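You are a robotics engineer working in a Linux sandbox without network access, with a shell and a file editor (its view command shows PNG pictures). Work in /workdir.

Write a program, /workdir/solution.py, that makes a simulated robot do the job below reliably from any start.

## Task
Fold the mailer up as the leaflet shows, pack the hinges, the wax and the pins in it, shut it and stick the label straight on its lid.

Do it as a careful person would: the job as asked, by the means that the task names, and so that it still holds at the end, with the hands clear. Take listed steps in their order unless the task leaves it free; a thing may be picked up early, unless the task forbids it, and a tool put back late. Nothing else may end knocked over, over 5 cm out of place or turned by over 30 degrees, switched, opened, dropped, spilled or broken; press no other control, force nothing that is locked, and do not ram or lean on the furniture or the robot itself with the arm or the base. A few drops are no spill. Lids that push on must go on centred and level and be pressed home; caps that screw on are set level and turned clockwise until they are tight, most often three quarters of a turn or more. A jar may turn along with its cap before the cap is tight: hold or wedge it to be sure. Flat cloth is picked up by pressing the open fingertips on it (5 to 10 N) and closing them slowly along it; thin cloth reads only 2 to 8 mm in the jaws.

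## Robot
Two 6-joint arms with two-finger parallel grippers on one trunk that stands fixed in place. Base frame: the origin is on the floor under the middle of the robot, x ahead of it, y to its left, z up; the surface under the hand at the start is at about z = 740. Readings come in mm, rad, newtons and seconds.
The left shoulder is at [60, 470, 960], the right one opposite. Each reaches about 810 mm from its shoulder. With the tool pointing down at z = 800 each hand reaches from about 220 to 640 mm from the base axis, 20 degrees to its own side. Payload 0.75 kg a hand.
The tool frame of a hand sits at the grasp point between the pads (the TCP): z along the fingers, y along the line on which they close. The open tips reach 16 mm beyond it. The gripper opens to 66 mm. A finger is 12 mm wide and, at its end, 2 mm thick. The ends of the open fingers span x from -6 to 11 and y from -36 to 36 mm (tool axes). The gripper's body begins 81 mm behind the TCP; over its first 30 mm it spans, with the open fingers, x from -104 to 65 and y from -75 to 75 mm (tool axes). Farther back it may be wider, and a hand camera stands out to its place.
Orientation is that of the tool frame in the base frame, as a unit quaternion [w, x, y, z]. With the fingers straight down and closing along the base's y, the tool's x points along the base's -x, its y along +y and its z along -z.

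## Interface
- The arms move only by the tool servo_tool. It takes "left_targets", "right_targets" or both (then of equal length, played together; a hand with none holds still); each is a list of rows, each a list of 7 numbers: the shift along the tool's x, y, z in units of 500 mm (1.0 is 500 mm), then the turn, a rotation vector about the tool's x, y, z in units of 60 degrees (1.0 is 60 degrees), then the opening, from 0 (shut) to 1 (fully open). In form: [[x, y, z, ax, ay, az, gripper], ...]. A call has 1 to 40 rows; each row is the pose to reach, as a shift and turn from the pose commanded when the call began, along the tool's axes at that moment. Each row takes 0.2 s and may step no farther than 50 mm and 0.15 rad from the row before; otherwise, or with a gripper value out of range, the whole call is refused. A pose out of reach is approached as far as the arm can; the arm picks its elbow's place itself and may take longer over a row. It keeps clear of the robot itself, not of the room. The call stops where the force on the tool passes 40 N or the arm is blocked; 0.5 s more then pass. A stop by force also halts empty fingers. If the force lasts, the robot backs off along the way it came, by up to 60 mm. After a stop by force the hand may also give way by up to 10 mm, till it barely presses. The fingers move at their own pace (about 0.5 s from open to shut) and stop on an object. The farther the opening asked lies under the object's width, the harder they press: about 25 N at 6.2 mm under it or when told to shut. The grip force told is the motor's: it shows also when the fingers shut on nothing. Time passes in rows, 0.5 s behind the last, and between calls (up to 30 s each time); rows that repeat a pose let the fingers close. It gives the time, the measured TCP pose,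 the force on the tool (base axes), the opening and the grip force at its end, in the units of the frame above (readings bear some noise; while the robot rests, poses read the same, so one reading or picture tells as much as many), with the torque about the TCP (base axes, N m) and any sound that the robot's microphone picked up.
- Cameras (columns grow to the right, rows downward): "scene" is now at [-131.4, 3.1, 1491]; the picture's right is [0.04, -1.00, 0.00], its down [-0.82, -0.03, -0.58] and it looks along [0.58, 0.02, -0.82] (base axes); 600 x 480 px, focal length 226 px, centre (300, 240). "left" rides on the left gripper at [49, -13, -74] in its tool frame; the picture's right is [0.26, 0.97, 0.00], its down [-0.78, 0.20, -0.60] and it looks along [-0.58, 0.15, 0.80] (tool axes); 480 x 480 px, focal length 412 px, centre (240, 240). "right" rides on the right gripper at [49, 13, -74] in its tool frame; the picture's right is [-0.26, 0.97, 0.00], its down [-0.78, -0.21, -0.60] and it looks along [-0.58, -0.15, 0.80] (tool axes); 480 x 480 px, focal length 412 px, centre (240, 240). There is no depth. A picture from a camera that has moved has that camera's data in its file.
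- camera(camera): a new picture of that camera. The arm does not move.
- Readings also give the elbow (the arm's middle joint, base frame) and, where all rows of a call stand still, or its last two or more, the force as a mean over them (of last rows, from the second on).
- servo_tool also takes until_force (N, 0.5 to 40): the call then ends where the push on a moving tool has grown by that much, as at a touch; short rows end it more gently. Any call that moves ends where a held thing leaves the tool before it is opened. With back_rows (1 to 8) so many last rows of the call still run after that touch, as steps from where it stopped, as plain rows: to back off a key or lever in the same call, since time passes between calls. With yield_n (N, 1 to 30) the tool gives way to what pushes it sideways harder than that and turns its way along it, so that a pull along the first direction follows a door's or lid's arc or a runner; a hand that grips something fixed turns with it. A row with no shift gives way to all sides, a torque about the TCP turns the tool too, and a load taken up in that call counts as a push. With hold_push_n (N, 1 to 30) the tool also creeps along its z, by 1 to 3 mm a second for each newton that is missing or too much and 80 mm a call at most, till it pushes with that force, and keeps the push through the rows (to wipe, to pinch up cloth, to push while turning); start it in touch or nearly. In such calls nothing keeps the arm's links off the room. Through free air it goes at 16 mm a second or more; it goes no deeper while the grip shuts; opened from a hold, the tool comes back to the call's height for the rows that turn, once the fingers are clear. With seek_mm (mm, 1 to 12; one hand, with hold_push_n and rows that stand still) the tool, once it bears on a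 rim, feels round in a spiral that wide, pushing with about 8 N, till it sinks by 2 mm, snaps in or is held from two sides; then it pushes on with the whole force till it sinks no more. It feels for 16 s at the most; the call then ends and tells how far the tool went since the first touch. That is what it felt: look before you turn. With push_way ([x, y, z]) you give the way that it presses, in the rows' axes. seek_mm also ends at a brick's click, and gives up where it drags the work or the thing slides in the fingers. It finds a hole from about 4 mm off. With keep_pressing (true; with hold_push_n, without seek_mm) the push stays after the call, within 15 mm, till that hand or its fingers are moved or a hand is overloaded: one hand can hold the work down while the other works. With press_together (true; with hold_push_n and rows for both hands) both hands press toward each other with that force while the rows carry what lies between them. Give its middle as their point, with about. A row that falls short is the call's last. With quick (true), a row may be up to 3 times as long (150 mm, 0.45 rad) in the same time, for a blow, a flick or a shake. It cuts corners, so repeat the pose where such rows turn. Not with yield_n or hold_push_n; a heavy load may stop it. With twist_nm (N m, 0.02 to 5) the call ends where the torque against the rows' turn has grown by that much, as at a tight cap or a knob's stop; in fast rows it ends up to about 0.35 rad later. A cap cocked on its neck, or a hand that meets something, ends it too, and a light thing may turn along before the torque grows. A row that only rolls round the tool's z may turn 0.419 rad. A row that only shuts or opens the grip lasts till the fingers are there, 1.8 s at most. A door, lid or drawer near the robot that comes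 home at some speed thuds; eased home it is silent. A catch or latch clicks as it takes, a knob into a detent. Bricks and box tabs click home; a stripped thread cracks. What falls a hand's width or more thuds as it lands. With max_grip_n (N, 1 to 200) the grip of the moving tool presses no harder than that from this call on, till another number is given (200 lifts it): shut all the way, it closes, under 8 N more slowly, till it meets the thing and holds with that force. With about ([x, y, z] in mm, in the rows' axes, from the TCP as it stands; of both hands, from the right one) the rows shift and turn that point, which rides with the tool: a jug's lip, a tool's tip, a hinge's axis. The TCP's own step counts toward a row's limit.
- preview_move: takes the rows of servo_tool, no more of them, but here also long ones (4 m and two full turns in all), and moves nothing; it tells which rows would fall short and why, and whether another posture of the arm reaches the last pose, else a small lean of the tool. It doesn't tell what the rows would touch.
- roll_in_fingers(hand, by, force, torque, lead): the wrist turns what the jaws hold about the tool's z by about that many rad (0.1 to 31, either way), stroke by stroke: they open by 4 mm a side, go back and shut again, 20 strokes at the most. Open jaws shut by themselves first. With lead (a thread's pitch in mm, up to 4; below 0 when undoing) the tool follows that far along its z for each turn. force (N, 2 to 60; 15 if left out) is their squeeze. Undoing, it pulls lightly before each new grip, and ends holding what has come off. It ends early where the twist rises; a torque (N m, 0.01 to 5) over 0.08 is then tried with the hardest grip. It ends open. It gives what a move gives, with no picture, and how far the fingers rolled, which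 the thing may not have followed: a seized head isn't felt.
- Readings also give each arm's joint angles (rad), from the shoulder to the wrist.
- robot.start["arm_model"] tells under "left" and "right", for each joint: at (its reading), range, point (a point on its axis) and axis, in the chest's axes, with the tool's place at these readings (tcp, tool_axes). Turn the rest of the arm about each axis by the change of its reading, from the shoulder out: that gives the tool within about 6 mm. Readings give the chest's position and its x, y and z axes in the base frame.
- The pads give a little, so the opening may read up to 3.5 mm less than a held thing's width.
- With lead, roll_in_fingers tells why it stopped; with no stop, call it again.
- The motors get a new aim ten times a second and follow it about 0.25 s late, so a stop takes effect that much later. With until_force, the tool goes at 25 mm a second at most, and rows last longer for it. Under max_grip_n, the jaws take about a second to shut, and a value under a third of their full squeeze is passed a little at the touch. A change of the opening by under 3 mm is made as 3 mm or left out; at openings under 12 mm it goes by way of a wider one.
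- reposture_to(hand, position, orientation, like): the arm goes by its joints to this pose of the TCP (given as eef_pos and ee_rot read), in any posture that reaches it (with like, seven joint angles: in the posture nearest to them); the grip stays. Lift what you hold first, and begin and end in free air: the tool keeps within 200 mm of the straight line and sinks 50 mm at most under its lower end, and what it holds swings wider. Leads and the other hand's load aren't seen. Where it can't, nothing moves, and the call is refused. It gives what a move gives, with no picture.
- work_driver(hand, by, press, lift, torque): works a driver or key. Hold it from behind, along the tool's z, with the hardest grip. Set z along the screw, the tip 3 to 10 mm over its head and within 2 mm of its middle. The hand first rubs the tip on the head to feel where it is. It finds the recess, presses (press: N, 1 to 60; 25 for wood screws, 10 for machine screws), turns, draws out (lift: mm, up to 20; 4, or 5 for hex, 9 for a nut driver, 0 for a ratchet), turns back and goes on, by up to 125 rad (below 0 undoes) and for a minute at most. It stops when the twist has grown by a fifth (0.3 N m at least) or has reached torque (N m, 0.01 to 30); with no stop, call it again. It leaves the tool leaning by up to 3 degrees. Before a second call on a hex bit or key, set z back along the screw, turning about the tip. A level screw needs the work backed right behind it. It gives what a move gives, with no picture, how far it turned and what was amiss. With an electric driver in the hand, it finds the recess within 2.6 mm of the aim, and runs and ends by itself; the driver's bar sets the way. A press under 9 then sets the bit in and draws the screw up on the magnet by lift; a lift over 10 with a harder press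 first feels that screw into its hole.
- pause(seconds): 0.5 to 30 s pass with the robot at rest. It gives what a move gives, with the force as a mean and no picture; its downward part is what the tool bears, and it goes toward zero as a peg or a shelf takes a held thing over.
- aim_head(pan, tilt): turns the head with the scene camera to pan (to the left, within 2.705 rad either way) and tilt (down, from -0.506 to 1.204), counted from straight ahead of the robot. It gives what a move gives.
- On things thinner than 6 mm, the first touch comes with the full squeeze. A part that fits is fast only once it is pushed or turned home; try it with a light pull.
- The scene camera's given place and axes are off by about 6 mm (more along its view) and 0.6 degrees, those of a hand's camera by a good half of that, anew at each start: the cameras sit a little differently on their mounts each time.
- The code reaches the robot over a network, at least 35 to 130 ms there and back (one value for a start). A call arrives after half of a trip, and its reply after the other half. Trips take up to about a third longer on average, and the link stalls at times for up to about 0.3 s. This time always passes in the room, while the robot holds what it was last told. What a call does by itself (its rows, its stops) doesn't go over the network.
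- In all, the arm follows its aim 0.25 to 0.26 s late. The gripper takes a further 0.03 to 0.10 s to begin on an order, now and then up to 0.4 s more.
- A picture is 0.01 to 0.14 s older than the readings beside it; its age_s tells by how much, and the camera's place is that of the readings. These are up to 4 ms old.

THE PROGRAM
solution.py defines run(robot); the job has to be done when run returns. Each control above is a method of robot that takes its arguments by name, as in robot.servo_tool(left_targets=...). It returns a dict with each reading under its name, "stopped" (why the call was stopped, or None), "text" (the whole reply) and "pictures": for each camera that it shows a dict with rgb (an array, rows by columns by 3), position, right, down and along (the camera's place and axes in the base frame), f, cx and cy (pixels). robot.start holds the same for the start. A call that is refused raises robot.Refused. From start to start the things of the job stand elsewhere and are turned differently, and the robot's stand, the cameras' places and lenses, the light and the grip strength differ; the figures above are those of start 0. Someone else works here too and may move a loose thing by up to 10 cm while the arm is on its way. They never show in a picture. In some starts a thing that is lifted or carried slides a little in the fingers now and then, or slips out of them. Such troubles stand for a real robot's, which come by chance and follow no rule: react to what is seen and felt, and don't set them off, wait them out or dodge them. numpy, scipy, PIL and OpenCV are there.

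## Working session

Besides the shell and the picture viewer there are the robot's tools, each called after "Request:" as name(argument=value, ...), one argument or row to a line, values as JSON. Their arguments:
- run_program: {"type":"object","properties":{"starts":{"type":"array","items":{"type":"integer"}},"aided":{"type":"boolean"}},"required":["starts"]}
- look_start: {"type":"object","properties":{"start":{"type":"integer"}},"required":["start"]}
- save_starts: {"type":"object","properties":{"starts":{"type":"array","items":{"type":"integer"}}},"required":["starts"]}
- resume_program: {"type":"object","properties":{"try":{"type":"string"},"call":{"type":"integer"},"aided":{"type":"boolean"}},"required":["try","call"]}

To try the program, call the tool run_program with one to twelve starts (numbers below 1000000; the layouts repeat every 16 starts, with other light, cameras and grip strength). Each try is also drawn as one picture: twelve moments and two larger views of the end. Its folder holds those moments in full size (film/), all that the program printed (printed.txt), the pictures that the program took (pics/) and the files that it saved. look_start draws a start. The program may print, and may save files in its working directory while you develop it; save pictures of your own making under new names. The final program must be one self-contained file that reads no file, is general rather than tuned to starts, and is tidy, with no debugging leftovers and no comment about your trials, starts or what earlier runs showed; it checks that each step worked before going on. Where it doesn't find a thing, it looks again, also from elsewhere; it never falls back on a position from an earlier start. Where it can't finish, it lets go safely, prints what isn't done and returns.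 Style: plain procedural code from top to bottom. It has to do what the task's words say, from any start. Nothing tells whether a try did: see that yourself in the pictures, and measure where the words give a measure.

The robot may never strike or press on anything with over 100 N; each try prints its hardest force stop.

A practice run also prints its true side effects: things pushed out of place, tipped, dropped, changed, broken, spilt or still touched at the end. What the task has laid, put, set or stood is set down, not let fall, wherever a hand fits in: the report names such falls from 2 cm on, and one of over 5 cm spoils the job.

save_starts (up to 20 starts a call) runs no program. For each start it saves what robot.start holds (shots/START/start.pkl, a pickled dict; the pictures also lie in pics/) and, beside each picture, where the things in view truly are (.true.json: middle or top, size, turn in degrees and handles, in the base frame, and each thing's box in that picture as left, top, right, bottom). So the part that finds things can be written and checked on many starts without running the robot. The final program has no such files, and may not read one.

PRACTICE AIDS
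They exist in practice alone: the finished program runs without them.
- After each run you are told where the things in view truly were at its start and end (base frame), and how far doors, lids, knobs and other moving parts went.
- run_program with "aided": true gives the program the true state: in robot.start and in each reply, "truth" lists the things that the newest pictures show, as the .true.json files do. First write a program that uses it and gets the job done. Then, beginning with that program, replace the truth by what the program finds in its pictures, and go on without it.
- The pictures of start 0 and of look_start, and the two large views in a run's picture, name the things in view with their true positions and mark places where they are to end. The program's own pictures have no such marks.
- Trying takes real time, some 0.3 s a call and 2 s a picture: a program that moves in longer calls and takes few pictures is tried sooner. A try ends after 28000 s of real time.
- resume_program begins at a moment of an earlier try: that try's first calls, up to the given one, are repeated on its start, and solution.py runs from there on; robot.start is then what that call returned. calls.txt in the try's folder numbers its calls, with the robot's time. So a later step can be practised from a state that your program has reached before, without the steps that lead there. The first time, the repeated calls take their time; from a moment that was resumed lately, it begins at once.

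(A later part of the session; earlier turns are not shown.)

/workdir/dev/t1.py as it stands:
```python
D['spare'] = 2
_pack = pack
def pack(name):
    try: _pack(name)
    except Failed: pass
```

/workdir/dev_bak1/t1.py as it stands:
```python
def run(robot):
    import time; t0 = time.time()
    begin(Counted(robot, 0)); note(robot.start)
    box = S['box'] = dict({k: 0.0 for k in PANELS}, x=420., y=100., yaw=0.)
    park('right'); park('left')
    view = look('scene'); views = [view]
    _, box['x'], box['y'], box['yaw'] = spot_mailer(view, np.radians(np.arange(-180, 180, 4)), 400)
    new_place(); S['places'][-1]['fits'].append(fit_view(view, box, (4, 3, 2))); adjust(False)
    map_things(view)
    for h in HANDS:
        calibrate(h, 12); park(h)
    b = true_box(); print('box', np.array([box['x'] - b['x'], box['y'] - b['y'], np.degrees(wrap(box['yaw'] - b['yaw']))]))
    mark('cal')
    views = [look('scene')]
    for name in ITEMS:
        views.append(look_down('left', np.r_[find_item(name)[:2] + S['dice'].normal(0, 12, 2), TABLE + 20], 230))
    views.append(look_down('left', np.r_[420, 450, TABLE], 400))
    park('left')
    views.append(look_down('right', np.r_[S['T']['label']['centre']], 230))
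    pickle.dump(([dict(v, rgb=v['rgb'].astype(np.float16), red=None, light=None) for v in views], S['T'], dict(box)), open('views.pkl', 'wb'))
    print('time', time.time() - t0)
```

```bash
cd /workdir; python dev/sm.py "114_start33" ROLL_SIDE 9999 w,by,X,nl | cut -c1-150 | sed 's/\[ /[/g; s/ g0\/.. / /' | awk '/ROLL_SIDE/{n++} n>=1' | tail -62 | awk 'NR<=5 || !/w m/ || NR%2'; python dev/sm.py "114_start32" 871 9999 w,by,X,nl | cut -c1-150 | sed 's/\[ /[/g; s/ g0\/.. / /' | head -14
```

```text
711 w m l [-83 24 52] [-5 0 -6] F [4 6 22] g0/0 r [-107 -20 45] [-6 4 16] F [2 -1 15] g20/8 | [-12 9] 0 o-89 t-97 i-63 
713 w m l [-83 24 52] [-5 0 -6] F [5 4 24] g0/0 r [-107 -20 46] [-6 4 16] F [3 -1 16] g20/8 | [-12 8] 0 o-89 t-97 i-63 
715 w m l [-83 23 52] [-5 -1 -6] F [6 7 29] g0/0 r [-107 -20 46] [-6 4 16] F [2 -2 14] g20/8 | [-13 8] 0 o-89 t-98 i-62 
717 w m l [-83 23 52] [-5 -1 -6] F [5 6 33] g0/0 r [-107 -21 45] [-7 3 16] F [2 -1 14] g20/8 | [-13 8] 0 o-89 t-98 i-62 
719 w j l [-83 23 51] [-5 -1 -7] F [4 6 32] g0/0 r [-100 -23 28] [0 1 -1] F [0 0 5] g51/1 | [-13 8] 0 o-89 t-98 i-52 
727 =(389 6 -99) fe-84 be-87 o-50 t-58 i-36 
727 ROLL_SIDE -, + 
727 by left 0.54 
740 w m l [-157 23 42] [1 -1 0] F [1 0 -2] g0/0 r [32 -16 0] [2 -2 -2] F [0 0 19] | [-2 4] 0 o-50 t-58 i-36 
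751 Sl8N[-2 0 -2] (389 6 -100) be-104 o-91 
753 w m l [-93 25 55] [-15 1 -3] F [-17 -13 28] g0/0 r [33 -15 0] [3 -1 -2] F [0 -1 20] | [-1 4] -1 o-93 t-66 i-35 
759 w m l [-86 26 56] [-8 2 -2] F [-12 -5 24] g0/0 r [-79 -23 66] [-1 1 6] F [9 -3 8] g66/0 | [7 5] -1 o-92 t-60 i-51 
763 w m l [-76 8 33] [2 -16 -25] F [0 3 1] r [-89 -30 33] [-2 -6 -2] F [0 -1 8] g44/7 | [12 -40] -33 o-90 t-82 i-83 
767 w m l [-79 23 71] [-1 -1 -1] F [2 4 -3] r [-104 -25 38] [-3 -1 9] F [8 -4 16] g20/12 | [0 15] -7 o-90 t-68 i-112 
769 w j l [-79 23 71] [-1 -1 -1] F [2 4 -3] r [-104 -25 39] [-3 -1 9] F [10 -4 17] g19/31 | [-1 14] -7 o-90 t-65 i-114 
771 w j l [-79 23 71] [-1 -1 -1] F [2 3 -4] r [-104 -25 39] [-3 -1 9] F [9 -4 15] g19/7 | [-1 14] -7 o-90 t-65 i-115 
775 w m l [-80 24 57] [-2 0 -1] F [1 3 16] r [-104 -25 39] [-3 -1 9] F [6 -2 15] g19/8 | [-1 14] -7 o-90 t-64 i-116 
779 w m l [-80 24 57] [-2 0 -1] F [5 5 22] r [-104 -25 39] [-3 -1 9] F [4 -2 16] g19/8 | [-1 14] -7 o-90 t-64 i-115 
783 w m l [-80 24 57] [-2 0 -1] F [7 4 30] r [-104 -24 39] [-3 0 9] F [4 -1 14] g19/7 | [-1 14] -7 o-90 t-65 i-115 
787 w j l [-80 23 56] [-2 -1 -2] F [5 6 30] r [-96 -18 24] [4 6 -6] F [0 0 3] g50/0 | [-1 14] -7 o-90 t-69 i-90 
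795 =(399 5 -106) t-54 i-62 
795 ROLL_SIDE -, + 
795 SQUARE_UP front, back 
795 by left 0.00 
802 w j l [-97 -2 56] [-2 -2 6] F [0 -3 23] g59/7 | [-3 4] 0 o-51 t-55 i-64 
807 =(399 5 -106) be-82 
807 by left 0.63 
818 w m l [-159 24 42] [-1 0 -1] F [-1 -5 2] g0/0 r [33 -14 0] [3 0 -2] F [-2 0 18] | [-2 4] 0 o-51 t-55 i-64 
831 Sl5N[-2 0 -2] (399 3 -106) fe-101 be-100 o-91 
833 w m l [-97 18 30] [-19 -6 -28] F [-8 2 1] r [34 -14 1] [4 0 -1] F [-1 0 20] g0/26 | [-1 4] 0 o-92 t-54 i-62 
841 w m l [-78 6 27] [0 -18 -31] F [-3 1 0] r [-86 -24 77] [-8 0 18] F [7 -2 13] g65/0 | [42 6] -3 o-55 t-48 i-70 
845 w m l [-91 8 16] [-13 -16 -42] F [-5 2 -11] r [-97 -22 66] [-10 2 32] F [6 -2 22] g41/0 | [34 7] -4 o-58 t-24 i-94 
849 w m l [-113 22 27] [-35 -2 -45] F [-8 12 -28] r [-106 -8 60] [-5 16 31] F [19 -4 25] g17/0 | [14 20] -4 o-59 t-13 i-105 
851 w j l [-118 25 28] [-40 1 -44] F [-8 11 -26] r [-103 -6 54] [-2 18 25] F [14 -2 22] g0/25 | [10 21] -5 o-58 t-14 i-104 
853 w j l [-116 26 29] [-38 2 -43] F [-7 12 -26] r [-107 -5 59] [-6 19 30] F [10 -2 23] g14/0 | [11 21] -5 o-58 t-14 i-104 
857 w m l [-115 23 23] [-37 -1 -35] F [-8 2 -5] r [-107 -8 57] [-6 16 28] F [4 1 19] g14/0 | [14 16] -5 o-56 t-24 i-94 
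861 w m l [-114 20 19] [-36 -4 -39] F [-6 6 -3] r [-107 -11 55] [-7 13 26] F [2 0 18] g14/0 | [16 14] -5 o-56 t-27 i-92 
865 w m l [-113 14 13] [-35 -10 -45] F [-6 5 0] r [-108 -12 55] [-7 12 26] F [4 0 21] g14/0 | [16 14] -5 o-56 t-28 i-91 
869 w m l [-111 4 5] [-33 -20 -53] F [-4 2 1] r [-108 -12 55] [-7 12 26] F [2 1 19] g14/0 | [15 13] -5 o-56 t-28 i-91 
873 w m l [-109 -1 -1] [-31 -25 -59] F [-2 2 8] r [-108 -12 55] [-7 12 25] F [1 1 18] g13/0 | [15 13] -5 o-56 t-28 i-91 
877 w j l [-109 -1 -1] [-31 -25 -59] F [-2 4 7] r [-115 -12 67] [-14 12 38] F [-4 2 22] g48/0 | [21 12] -5 o-54 t-39 i-81 
885 UNSEEN l  103.8 524.2 -128.8 
892 UNSEEN l 335.8 416.2 -88.8 
898 UNSEEN l 533.1 425.3 17.3  ( 
898 BACK_OUT 
900 END (291 -392 47 t14) front:
== 114_start32 
871 =(339 -54 -91) o+50 t+58 i+35 
871 ROLL_SIDE + 
871 by right 0.70 
885 w m r [158 25 41] [0 1 -1] F [1 -4 2] l [-34 -13 1] [-4 1 -1] F [6 3 16] g0/22 | [3 -1] 0 o-90 t-91 i-88 o+50 i+35 
900 Sr3N[-2 -3 -1] (339 -53 -91) o+62 i+39 
902 w m r [80 23 55] [2 -1 -3] F [8 -3 20] l [-34 -13 0] [-4 1 -2] F [7 4 16] g0/22 | [2 -1] 0 o-90 t-91 i-88 o+66 i+53 
905 w m r [79 23 54] [1 -1 -4] F [3 -1 17] l [76 -25 90] [-1 -1 1] F [-7 -5 0] g66/0 | [2 -1] 0 t-91 o+67 t+63 i+54 
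909 w m r [78 22 53] [0 -2 -5] F [3 1 15] l [79 -23 63] [0 1 3] F [-3 -1 2] g66/0 | [2 -1] 0 t-91 o+68 t+63 i+54 
911 w m r [78 22 53] [0 -2 -5] F [1 0 16] l [88 -30 46] [0 -6 0] F [-7 -4 2] g66/0 | [2 -1] 0 i-88 o+68 t+62 i+55 
913 w m r [78 23 53] [0 -1 -5] F [2 0 17] l [91 -30 41] [4 -6 7] F [3 1 10] g45/3 | [2 -1] 0 i-88 o+68 t+65 i+52 
915 w m r [78 24 72] [0 0 0] F [-2 3 -4] l [89 -30 35] [2 -6 0] F [2 0 3] g43/0 | [-21 -2] 0 t-91 i-88 o+45 i+39 
916 ! row 3 (left hand): the held thing left the tool [] 
917 w m r [78 24 72] [0 0 0] F [0 1 0] l [101 -26 38] [0 0 0] F [3 2 1] g18/6 | [-9 -4] 3 t-91 o+50 t+83 i+35 
```

```bash
cd /workdir; wc dev/p*_*.py dev/dbg.py dev/t1.py; cat dev/p1_*.py dev/p2_*.py dev/p3_*.py
```

```text
   145    797   4858 dev/p1_kin.py
   193   1178   8642 dev/p2_move.py
    75    607   3973 dev/p3_model.py
   277   1865  14667 dev/p4_see.py
   131   1116   7722 dev/p5_plan.py
   268   2538  16093 dev/p6_jobs.py
   113    751   5654 dev/p7_look.py
   359   1824  14239 dev/p8_fold.py
   218   1411  10488 dev/p91_label.py
    34    167   1558 dev/p99_run.py
   143    843   6458 dev/p9_pack.py
   176   1588  12742 dev/dbg.py
     5     13     89 dev/t1.py
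  2137  14698 107183 total
import numpy as np
import cv2
from scipy.ndimage import map_coordinates
from scipy.optimize import least_squares
from scipy.spatial import cKDTree
from scipy.spatial.transform import Rotation as Rot

HANDS = ('left', 'right')
SIDE = {'left': 1, 'right': -1}
TABLE = 740.0
UP = np.array([0.0, 0.0, 1.0])
DOWN = np.diag([-1.0, 1.0, -1.0])
JOINTS = [0, 1, 3, 4, 5, 6]
STIFFNESS = np.array([50.0, 265.0, 227.0, 14.0, 40.0, 10.0])
LAG = np.radians([0.14, 0.75, 0.44, 0.18, 0.18, 0.16])
TIP = np.array([2.0, 0.0, 16.0])
BODY = np.array([(x, y, z) for xs, ys, zs in (((-18, 25), (-76, 76), (-100, -76)), ((62,), (-25, 25), (-92, -74)), ((-108,), (-28, 0, 28), (-138, -98)), ((-25, 29), (-58, 58), (-48,)))
                 for x in xs for y in ys for z in zs], float)
S = {}


class Failed(Exception):
    pass


class Bumped(Exception):
    pass


def unit(v):
    v = np.asarray(v, float)
    return v / np.linalg.norm(v)


def expm(v):
    return cv2.Rodrigues(np.asarray(v, float))[0]


def logm(R):
    return Rot.from_matrix(R).as_rotvec()


def turn(axis, degrees):
    return expm(unit(axis) * np.radians(degrees))


def rot_y(a):
    c, s, R = np.cos(a), np.sin(a), np.zeros(np.shape(a) + (3, 3))
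    R[..., 1, 1], R[..., 0, 0], R[..., 2, 2], R[..., 0, 2], R[..., 2, 0] = 1, c, c, s, -s
    return R


def rot_z(a):
    c, s, R = np.cos(a), np.sin(a), np.zeros(np.shape(a) + (3, 3))
    R[..., 2, 2], R[..., 0, 0], R[..., 1, 1], R[..., 1, 0], R[..., 0, 1] = 1, c, c, s, -s
    return R


def wrap(a, period=2 * np.pi):
    return (a + period / 2) % period - period / 2


def frame(z, x_hint):
    z = unit(z)
    x = unit(np.asarray(x_hint, float) - z * np.dot(x_hint, z))
    return np.array([x, np.cross(z, x), z]).T


def shoulder(h):
    return np.array([60.0, 470.0 * SIDE[h], 960.0])


def fk(h, q):
    s = -SIDE[h]
    upper = rot_z(s * q[0]) @ rot_y(q[1])
    fore = upper @ rot_y(q[2])
    R = fore @ rot_z(s * q[3]) @ rot_y(q[4]) @ rot_z(s * q[5])
    return shoulder(h) + upper @ [59.55, 0, 300] + 300 * fore[:, 2] + 200 * R[:, 2], R


def ik(h, p, R, like=None):
    """Joint angles for one pose or an array of poses; with like, the solution nearest to those angles."""
    s = -SIDE[h]
    x, y, z = np.moveaxis(p - 200 * R[..., 2] - shoulder(h), -1, 0)
    upper, crank = np.hypot(59.55, 300), np.arctan2(59.55, 300)
    bend = np.arccos(np.clip((x * x + y * y + z * z - upper ** 2 - 300 ** 2) / (600 * upper), -1, 1))
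    waist = np.arctan2(y, x)
    lean = np.arctan2(np.hypot(x, y), z) - np.arctan2(300 * np.sin(bend), upper + 300 * np.cos(bend)) - crank
    W = (rot_z(waist) @ rot_y(lean + bend + crank)).swapaxes(-1, -2) @ R
    a, b, c = np.arctan2(W[..., 1, 2], W[..., 0, 2]), np.arccos(np.clip(W[..., 2, 2], -1, 1)), np.arctan2(W[..., 2, 1], -W[..., 2, 0])
    q = np.stack([s * waist, lean, bend + crank, s * a, b, s * c], -1)
    if like is None:
        return q
    both = [q, q * [1, 1, 1, 1, -1, 1] + [0, 0, 0, np.pi, 0, np.pi]]
    return min((like + wrap(x - like) for x in both), key=lambda x: np.abs(x - like).sum())


def true_fk(h, q, cal=None):
    """The tool's real pose at these joint readings; cal holds joint zeros, shoulder and camera mount errors."""
    cal = S['cal'][h] if cal is None else cal
    p, R = fk(h, q + cal[:6])
    B = expm(cal[9:12])
    return B @ (p - shoulder(h)) + shoulder(h) + cal[6:9], B @ R


def true_ik(h, p, R, like=None):
    cal = S['cal'][h]
    B = expm(cal[9:12])
    near = None if like is None else like + cal[:6]
    return ik(h, B.T @ (p - shoulder(h) - cal[6:9]) + shoulder(h), B.T @ R, near) - cal[:6]


def read_pose(reply, h):
    w, x, y, z = reply[h + '_ee_rot']
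    return np.array(reply[h + '_eef_pos'], float), Rot.from_quat([x, y, z, w]).as_matrix()


def joints(h, reply=None):
    reply = S['reply'] if reply is None else reply
    return ik(h, *read_pose(reply, h), np.array(reply[h + '_joint angles'])[JOINTS])


def where(h, point=TIP):
    p, R = true_fk(h, joints(h))
    return p + R @ point


def sag(q):
    """How far the arm's own weight bends its joints."""
    elbow, forearm = 0.06 * np.cos(q[1]) + 0.3 * np.sin(q[1]), 0.3 * np.sin(q[1] + q[2])
    return np.array([0.04, 1.25 + 15 * elbow + 3 * forearm, 0.87 + 3 * forearm, 0, 0, 0]) / STIFFNESS


def jacobian(h, q, point=np.zeros(3)):
    """How a point of the tool moves (mm) and the tool turns for each joint's radian."""
    s = -SIDE[h]
    upper = rot_z(s * q[0]) @ rot_y(q[1])
    fore = upper @ rot_y(q[2])
    rolled = fore @ rot_z(s * q[3])
    p, R = fk(h, q)
    elbow, wrist = shoulder(h) + upper @ [59.55, 0, 300], p - 200 * R[:, 2]
    axes = np.array([s * UP, upper[:, 1], upper[:, 1], s * fore[:, 2], rolled[:, 1], s * R[:, 2]])
    pivots = np.array([shoulder(h), shoulder(h), elbow, wrist, wrist, wrist])
    return np.vstack([np.cross(axes, p + R @ point - pivots).T, axes.T])


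def begin(robot):
    S.update(robot=robot, reply=robot.start, cal={'scene': np.zeros(6)}, places=[], clicks=0, unsure=set(), trained=[], items={},
             green={name: np.array([-0.18, -0.1]) for name in PRIOR}, warmth={name: [] for name in PRIOR},
             dice=np.random.default_rng(1), sent={}, aim={}, grip={}, push={}, way={}, trim={}, bent={}, mount={})
    for h in HANDS:
        p, R = read_pose(robot.start, h)
        pic = robot.start['pictures'][h]
        S['cal'][h] = np.zeros(18)
        S['grip'][h], S['way'][h], S['trim'][h] = 1.0, np.zeros(6), np.zeros(6)
        S['mount'][h] = (R.T @ (pic['position'] - p), R.T @ pic_axes(pic))
        take_stock(h)


def take_stock(h):
    """At the start and after a stop, a hand's command is known only roughly, from where the hand is."""
    S['aim'][h], S['push'][h], S['bent'][h] = joints(h), np.zeros(3), np.zeros(6)
    S['sent'][h] = fk(h, S['aim'][h] - 0.75 * sag(S['aim'][h]))
    S['unsure'].add(h)


def set_anew(h):
    """In free air: gives the robot a command that is known exactly."""
    q = S['aim'][h] - sag(S['aim'][h])
    p, R = S['sent'][h] = fk(h, q)
    call('reposture_to', hand=h, position=p.tolist(), orientation=np.roll(Rot.from_matrix(R).as_quat(), 1).tolist(), like=np.insert(q, 2, 0).tolist())
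    S['unsure'].remove(h)


def call(tool, **arguments):
    """Uses one of the robot's controls, keeps its readings, and counts the clicks that were heard."""
    S['reply'] = getattr(S['robot'], tool)(**arguments)
    S['clicks'] += S['reply']['text'].count('click')
    return S['reply']


def pic_axes(pic):
    return Rot.from_matrix(np.array([pic['right'], pic['down'], pic['along']]).T).as_matrix()


def aimed(h):
    return true_fk(h, S['aim'][h])


def at(point, R, tool_point=TIP, grip=None, push=(0, 0, 0)):
    """A way point: a point of the tool at a point of the room, pushing there with a force (N)."""
    return np.asarray(point, float) - R @ tool_point, R, grip, np.asarray(push, float), tool_point


def trace(h, points, step, after=None):
    """Rows of joint angles, opening and extra deflection along straight lines through the way points."""
    q, grip, push = after[:3] if after else (S['aim'][h], S['grip'][h], S['push'][h])
    p, R = true_fk(h, q)
    rows = []
    for p1, R1, grip1, push1, tool_point in points:
        spin = logm(R.T @ R1)
        a, b = p + R @ tool_point, p1 + R1 @ tool_point
        n = int(np.ceil(max(1, np.linalg.norm(b - a) / step, np.linalg.norm(spin) / min(0.11, step / 120), np.linalg.norm(push1 - push) / 4)))
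        grip = grip if grip1 is None else grip1
        for t in np.arange(1, n + 1) / n:
            Rt, force = R @ expm(spin * t), push + (push1 - push) * t
            q = true_ik(h, a + (b - a) * t - Rt @ tool_point, Rt, q)
            rows.append((q, grip, force, jacobian(h, q, tool_point)[:3].T @ force / 1000 / STIFFNESS))
        p, R, push = p1, R1, push1
    return rows


def bearable(h, q, way, deflection):
    """The share of a push that can be given without a stop for force, since the joints' friction counts toward that."""
    friction, push = 1000 * np.linalg.lstsq(jacobian(h, q).T, (STIFFNESS * [LAG * way, deflection]).T, rcond=None)[0][:3].T
    return next((share for share in (1, 0.9, 0.8, 0.7, 0.6) if np.linalg.norm(friction + share * push) < 33), 0.5)


def lead(h, rows):
    """Poses to command for the rows: each joint is led by the lag that its friction causes, and by what its weight and the push bend it."""
    (p0, R0), q0, bent, way, steps = S['sent'][h], S['aim'][h], S['bent'][h], S['way'][h], []
    for (q, grip, force, deflection), (next_q, *_) in zip(rows, rows[1:] + rows[-1:]):
        motion = 3 * (next_q - q0) if force.any() else q - q0
        way = np.clip(way + (motion + 0.3 * (deflection - bent)) / np.radians(0.06), -1, 1)
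        p, R = fk(h, q + way * LAG - sag(q) + S['trim'][h] + deflection * bearable(h, q, way, deflection))
        spin = logm(R0.T @ R)
        n = int(max(np.linalg.norm(p - p0) / 48, np.linalg.norm(spin) / 0.145)) + 1
        steps += [(p0 + (p - p0) * t, R0 @ expm(spin * t), min(float(grip), 1)) for t in np.arange(1, n + 1) / n]
        p0, R0, q0, bent = p, R, q, deflection
    S['aim'][h], S['way'][h], S['grip'][h], S['push'][h], S['bent'][h] = q, way, grip, force, bent
    return steps


def play(rows, **options):
    """Sends each hand its rows, spread over the same time. Tells whether all were played."""
    steps = {h: lead(h, rows[h]) for h in rows}
    count = max(map(len, steps.values()))
    for first in range(0, count, 40):
        targets = {}
        for h in steps:
            (p0, R0), part = S['sent'][h], [steps[h][k * len(steps[h]) // count] for k in range(first, min(first + 40, count))]
            targets[h + '_targets'] = [[*map(float, R0.T @ (p - p0) / 500), *map(float, logm(R0.T @ R) / np.radians(60)), grip] for p, R, grip in part]
            S['sent'][h] = part[-1][:2]
        reply = call('servo_tool', **targets, **options)
        if reply['stopped'] or 'short by' in reply['text']:
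            return halted(rows, reply)
    return True


def halted(moving, reply):
    """A hand that lost what it held or fell short can go on; a stop by force is a bump."""
    stop = reply['stopped'] or ''
    for h in HANDS:
        if h in moving or h in stop:
            take_stock(h)
        elif stop:
            S['unsure'].add(h)
    if 'limit' in stop or 'blocked' in stop:
        raise Bumped(stop)
    return False


def together(points, step=9):
    return play({h: trace(h, points[h], step) for h in points})


def move(h, *points, step=25, **options):
    return play({h: trace(h, points, step)}, **options)


def settle(h, tolerance=0.8, tries=3):
    """In free air: steers the joints on to their aim."""
    goal = S['aim'][h]
    for k in range(tries):
        q = joints(h)
        if np.linalg.norm(fk(h, goal)[0] - fk(h, q)[0]) < tolerance:
            break
        short = np.sign(goal - q) == np.sign(S['way'][h])
        S['trim'][h] = S['trim'][h] + np.clip(goal - q, -0.02, 0.02) * short
        S['aim'][h] = q
        play({h: [(goal, S['grip'][h], np.zeros(3), np.zeros(6))]})
    S['trim'][h] = np.zeros(6)


def jaws(h, width, force=200):
    """Only opens or shuts the grip, and gives the opening that it comes to."""
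    S['grip'][h] = width / 66
    return call('servo_tool', **{h + '_targets': [[0, 0, 0, 0, 0, 0, width / 66]]}, max_grip_n=force)[h + '_gripper_width']


def wait(seconds):
    call('pause', seconds=seconds)


def travel(h, *points, lift=None, step=25, **options):
    """Rises till the hand is over all that is near, crosses by turning the joints, and comes down through the way points."""
    height = max(rims(S['box'])[0][:, 2].max() + 25, TABLE + 110)
    lift = lift or (lambda p, R: height - (p + np.vstack([BODY, TIP]) @ R.T)[:, 2].min())

    def lifted(p, R):
        return p + UP * max(lift(p, R), 0), R

    q0, q1 = true_ik(h, *lifted(*aimed(h)), S['aim'][h]), true_ik(h, *lifted(*points[0][:2]))
    n = int(np.ceil(max(1, np.abs(q1 - q0) @ [14, 12, 10, 8, 8, 7.5] * 0.75, np.abs(q1 - q0).max() * 9)))
    middles = np.linspace(q0, q1, n + 1)
    poses = [true_fk(h, q) for q in middles]
    lifts = np.array([lift(p, R) for p, R in poses])
    lifts = np.maximum((lifts - 12 * np.maximum(np.abs(np.arange(n + 1)[:, None] - np.arange(n + 1)) - 1, 0)).max(1), 0)
    clear = at(poses[0][0] + lifts[0] * UP, poses[0][1], np.zeros(3))
    if h in S['unsure']:
        move(h, clear)
        set_anew(h)
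    rows = trace(h, [clear], 30)
    grip = S['grip'][h] if points[0][2] is None else points[0][2]
    rows += [(true_ik(h, p + up * UP, R, q), grip, np.zeros(3), np.zeros(6)) for q, (p, R), up in zip(middles[1:], poses[1:], lifts[1:])]
    return play({h: rows + trace(h, points, step, rows[-1])}, **options)


def park(h):
    home = at([230, 480 * SIDE[h], 1060], DOWN, grip=1)
    if np.linalg.norm(aimed(h)[0] - home[0]) > 25:
        travel(h, home)


def back_out():
    """Both hands let go, draw back the way they point, and park."""
    for h in sorted(HANDS, key=lambda hand: -where(hand)[2]):
        for _ in range(3):
            try:
                p, R = true_fk(h, joints(h))
                S['trim'][h] = np.zeros(6)
                if p[2] < TABLE + 220:
                    jaws(h, min(S['reply'][h + '_gripper_width'] + 12, 66))
                    move(h, at(p - 3 * R[:, 2], R, np.zeros(3)), at(p - 60 * R[:, 2] + 20 * UP, R, np.zeros(3)), step=12)
                park(h)
                break
            except (Bumped, S['robot'].Refused):
                pass
# Panels of the blank: parent, a point of the crease (u, v), the way away from the crease, and the panel's length.
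PANELS = {'front': ('floor', (0, -54), (0, -1), 55), 'back': ('floor', (0, 54), (0, 1), 55),
          'lid': ('back', (0, 109), (0, 1), 104.5), 'tuck': ('lid', (0, 213.5), (0, 1), 48.5)}
for end, sign in (('-', -1), ('+', 1)):
    PANELS.update({'front ear' + end: ('front', (95 * sign, -75), (sign, 0), 48), 'back ear' + end: ('back', (95 * sign, 75), (sign, 0), 48),
                   'outer' + end: ('floor', (98 * sign, 0), (sign, 0), 55), 'top' + end: ('outer' + end, (153 * sign, 0), (sign, 0), 7),
                   'inner' + end: ('top' + end, (160 * sign, 0), (sign, 0), 52), 'wing' + end: ('lid', (87 * sign, 173), (sign, 0), 46)})


def placed(panel, box=None):
    """Turn and shift that take a panel's points from the flat layout (u, v, w over the card's middle) to the room."""
    box = S['box'] if box is None else box
    if panel == 'floor':
        return rot_z(box['yaw']), np.array([box['x'], box['y'], TABLE + 1.5])
    parent, point, way, _ = PANELS[panel]
    R, p = placed(parent, box)
    fold, point = expm(np.radians(box[panel]) * np.array([way[1], -way[0], 0])), np.array([*point, 0.0])
    return R @ fold, p + R @ (point - fold @ point)


def spot(panel, u, v, w=0.0, box=None):
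    R, p = placed(panel, box)
    return p + R @ [u, v, w]


def crease(panel, along=0.0, box=None):
    """A point of the crease, the way out over the unfolded panel, the parent's normal and the axis of folding."""
    parent, point, way, _ = PANELS[panel]
    R, p = placed(parent, box)
    out, axis = R @ [*way, 0.0], R @ [way[1], -way[0], 0.0]
    return p + R @ [*point, 0.0] + along * axis, out, R[:, 2], axis


def both_halves(half):
    return half + [(-u, v) for u, v in half[::-1] if u]


SHAPES = {'floor': both_halves([(98, -54), (98, 54)]), 'front': both_halves([(0, -97), (8, -100), (12, -109), (95, -109), (95, -54)]),
          'back': both_halves([(95, 54), (95, 109)]), 'lid': both_halves([(87, 109), (87, 213.5)]),
          'tuck': both_halves([(83, 213.5), (83, 240), (80, 251), (72, 259), (61, 262)])}
for end, sign in (('-', -1), ('+', 1)):
    EAR = [(95, 56), (143, 58), (143, 90), (120, 104), (95, 106)]
    for name, shape in (('back ear', EAR), ('front ear', [(u, -v) for u, v in EAR]), ('outer', [(98, -54), (153, -54), (153, 54), (98, 54)]),
                        ('top', [(153, -51), (160, -51), (160, 51), (153, 51)]),
                        ('inner', [(160, -51), (212, -48), (212, -39), (214, -38), (214, -18), (212, -17), (212, 17), (214, 18), (214, 38), (212, 39), (212, 48), (160, 51)]),
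                        ('wing', [(87, 110), (100, 114), (112, 124), (124, 140), (133, 156), (133, 191), (87, 206)])):
        SHAPES[name + end] = [(u * sign, v) for u, v in shape]


def rim_points(shape, step=4.0):
    """Points along the longer edges of a shape, and the edges' directions there."""
    points, ways = [], []
    for a, b in zip(np.array(shape, float), np.roll(shape, -1, 0)):
        length = np.linalg.norm(b - a)
        for t in np.linspace(2.5, length - 2.5, int(length / step)) if length > 8 else []:
            points.append([*(a + (b - a) * t / length), 0])
            ways.append([*((b - a) / length), 0])
    return np.array(points), np.array(ways)


RIMS = {panel: rim_points(shape) for panel, shape in SHAPES.items()}
RIM_OWNER = np.concatenate([[panel] * len(RIMS[panel][0]) for panel in RIMS])


def rims(box):
    """All rim points of the mailer in the room, with their edges' directions and their panels' normals."""
    poses = {panel: placed(panel, box) for panel in RIMS}
    return (np.vstack([RIMS[k][0] @ R.T + p for k, (R, p) in poses.items()]), np.vstack([RIMS[k][1] @ R.T for k, (R, p) in poses.items()]),
            np.vstack([np.tile(R[:, 2], (len(RIMS[k][0]), 1)) for k, (R, p) in poses.items()]))


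def at_origin(box):
    return dict(box, x=0.0, y=0.0, yaw=0.0)
```

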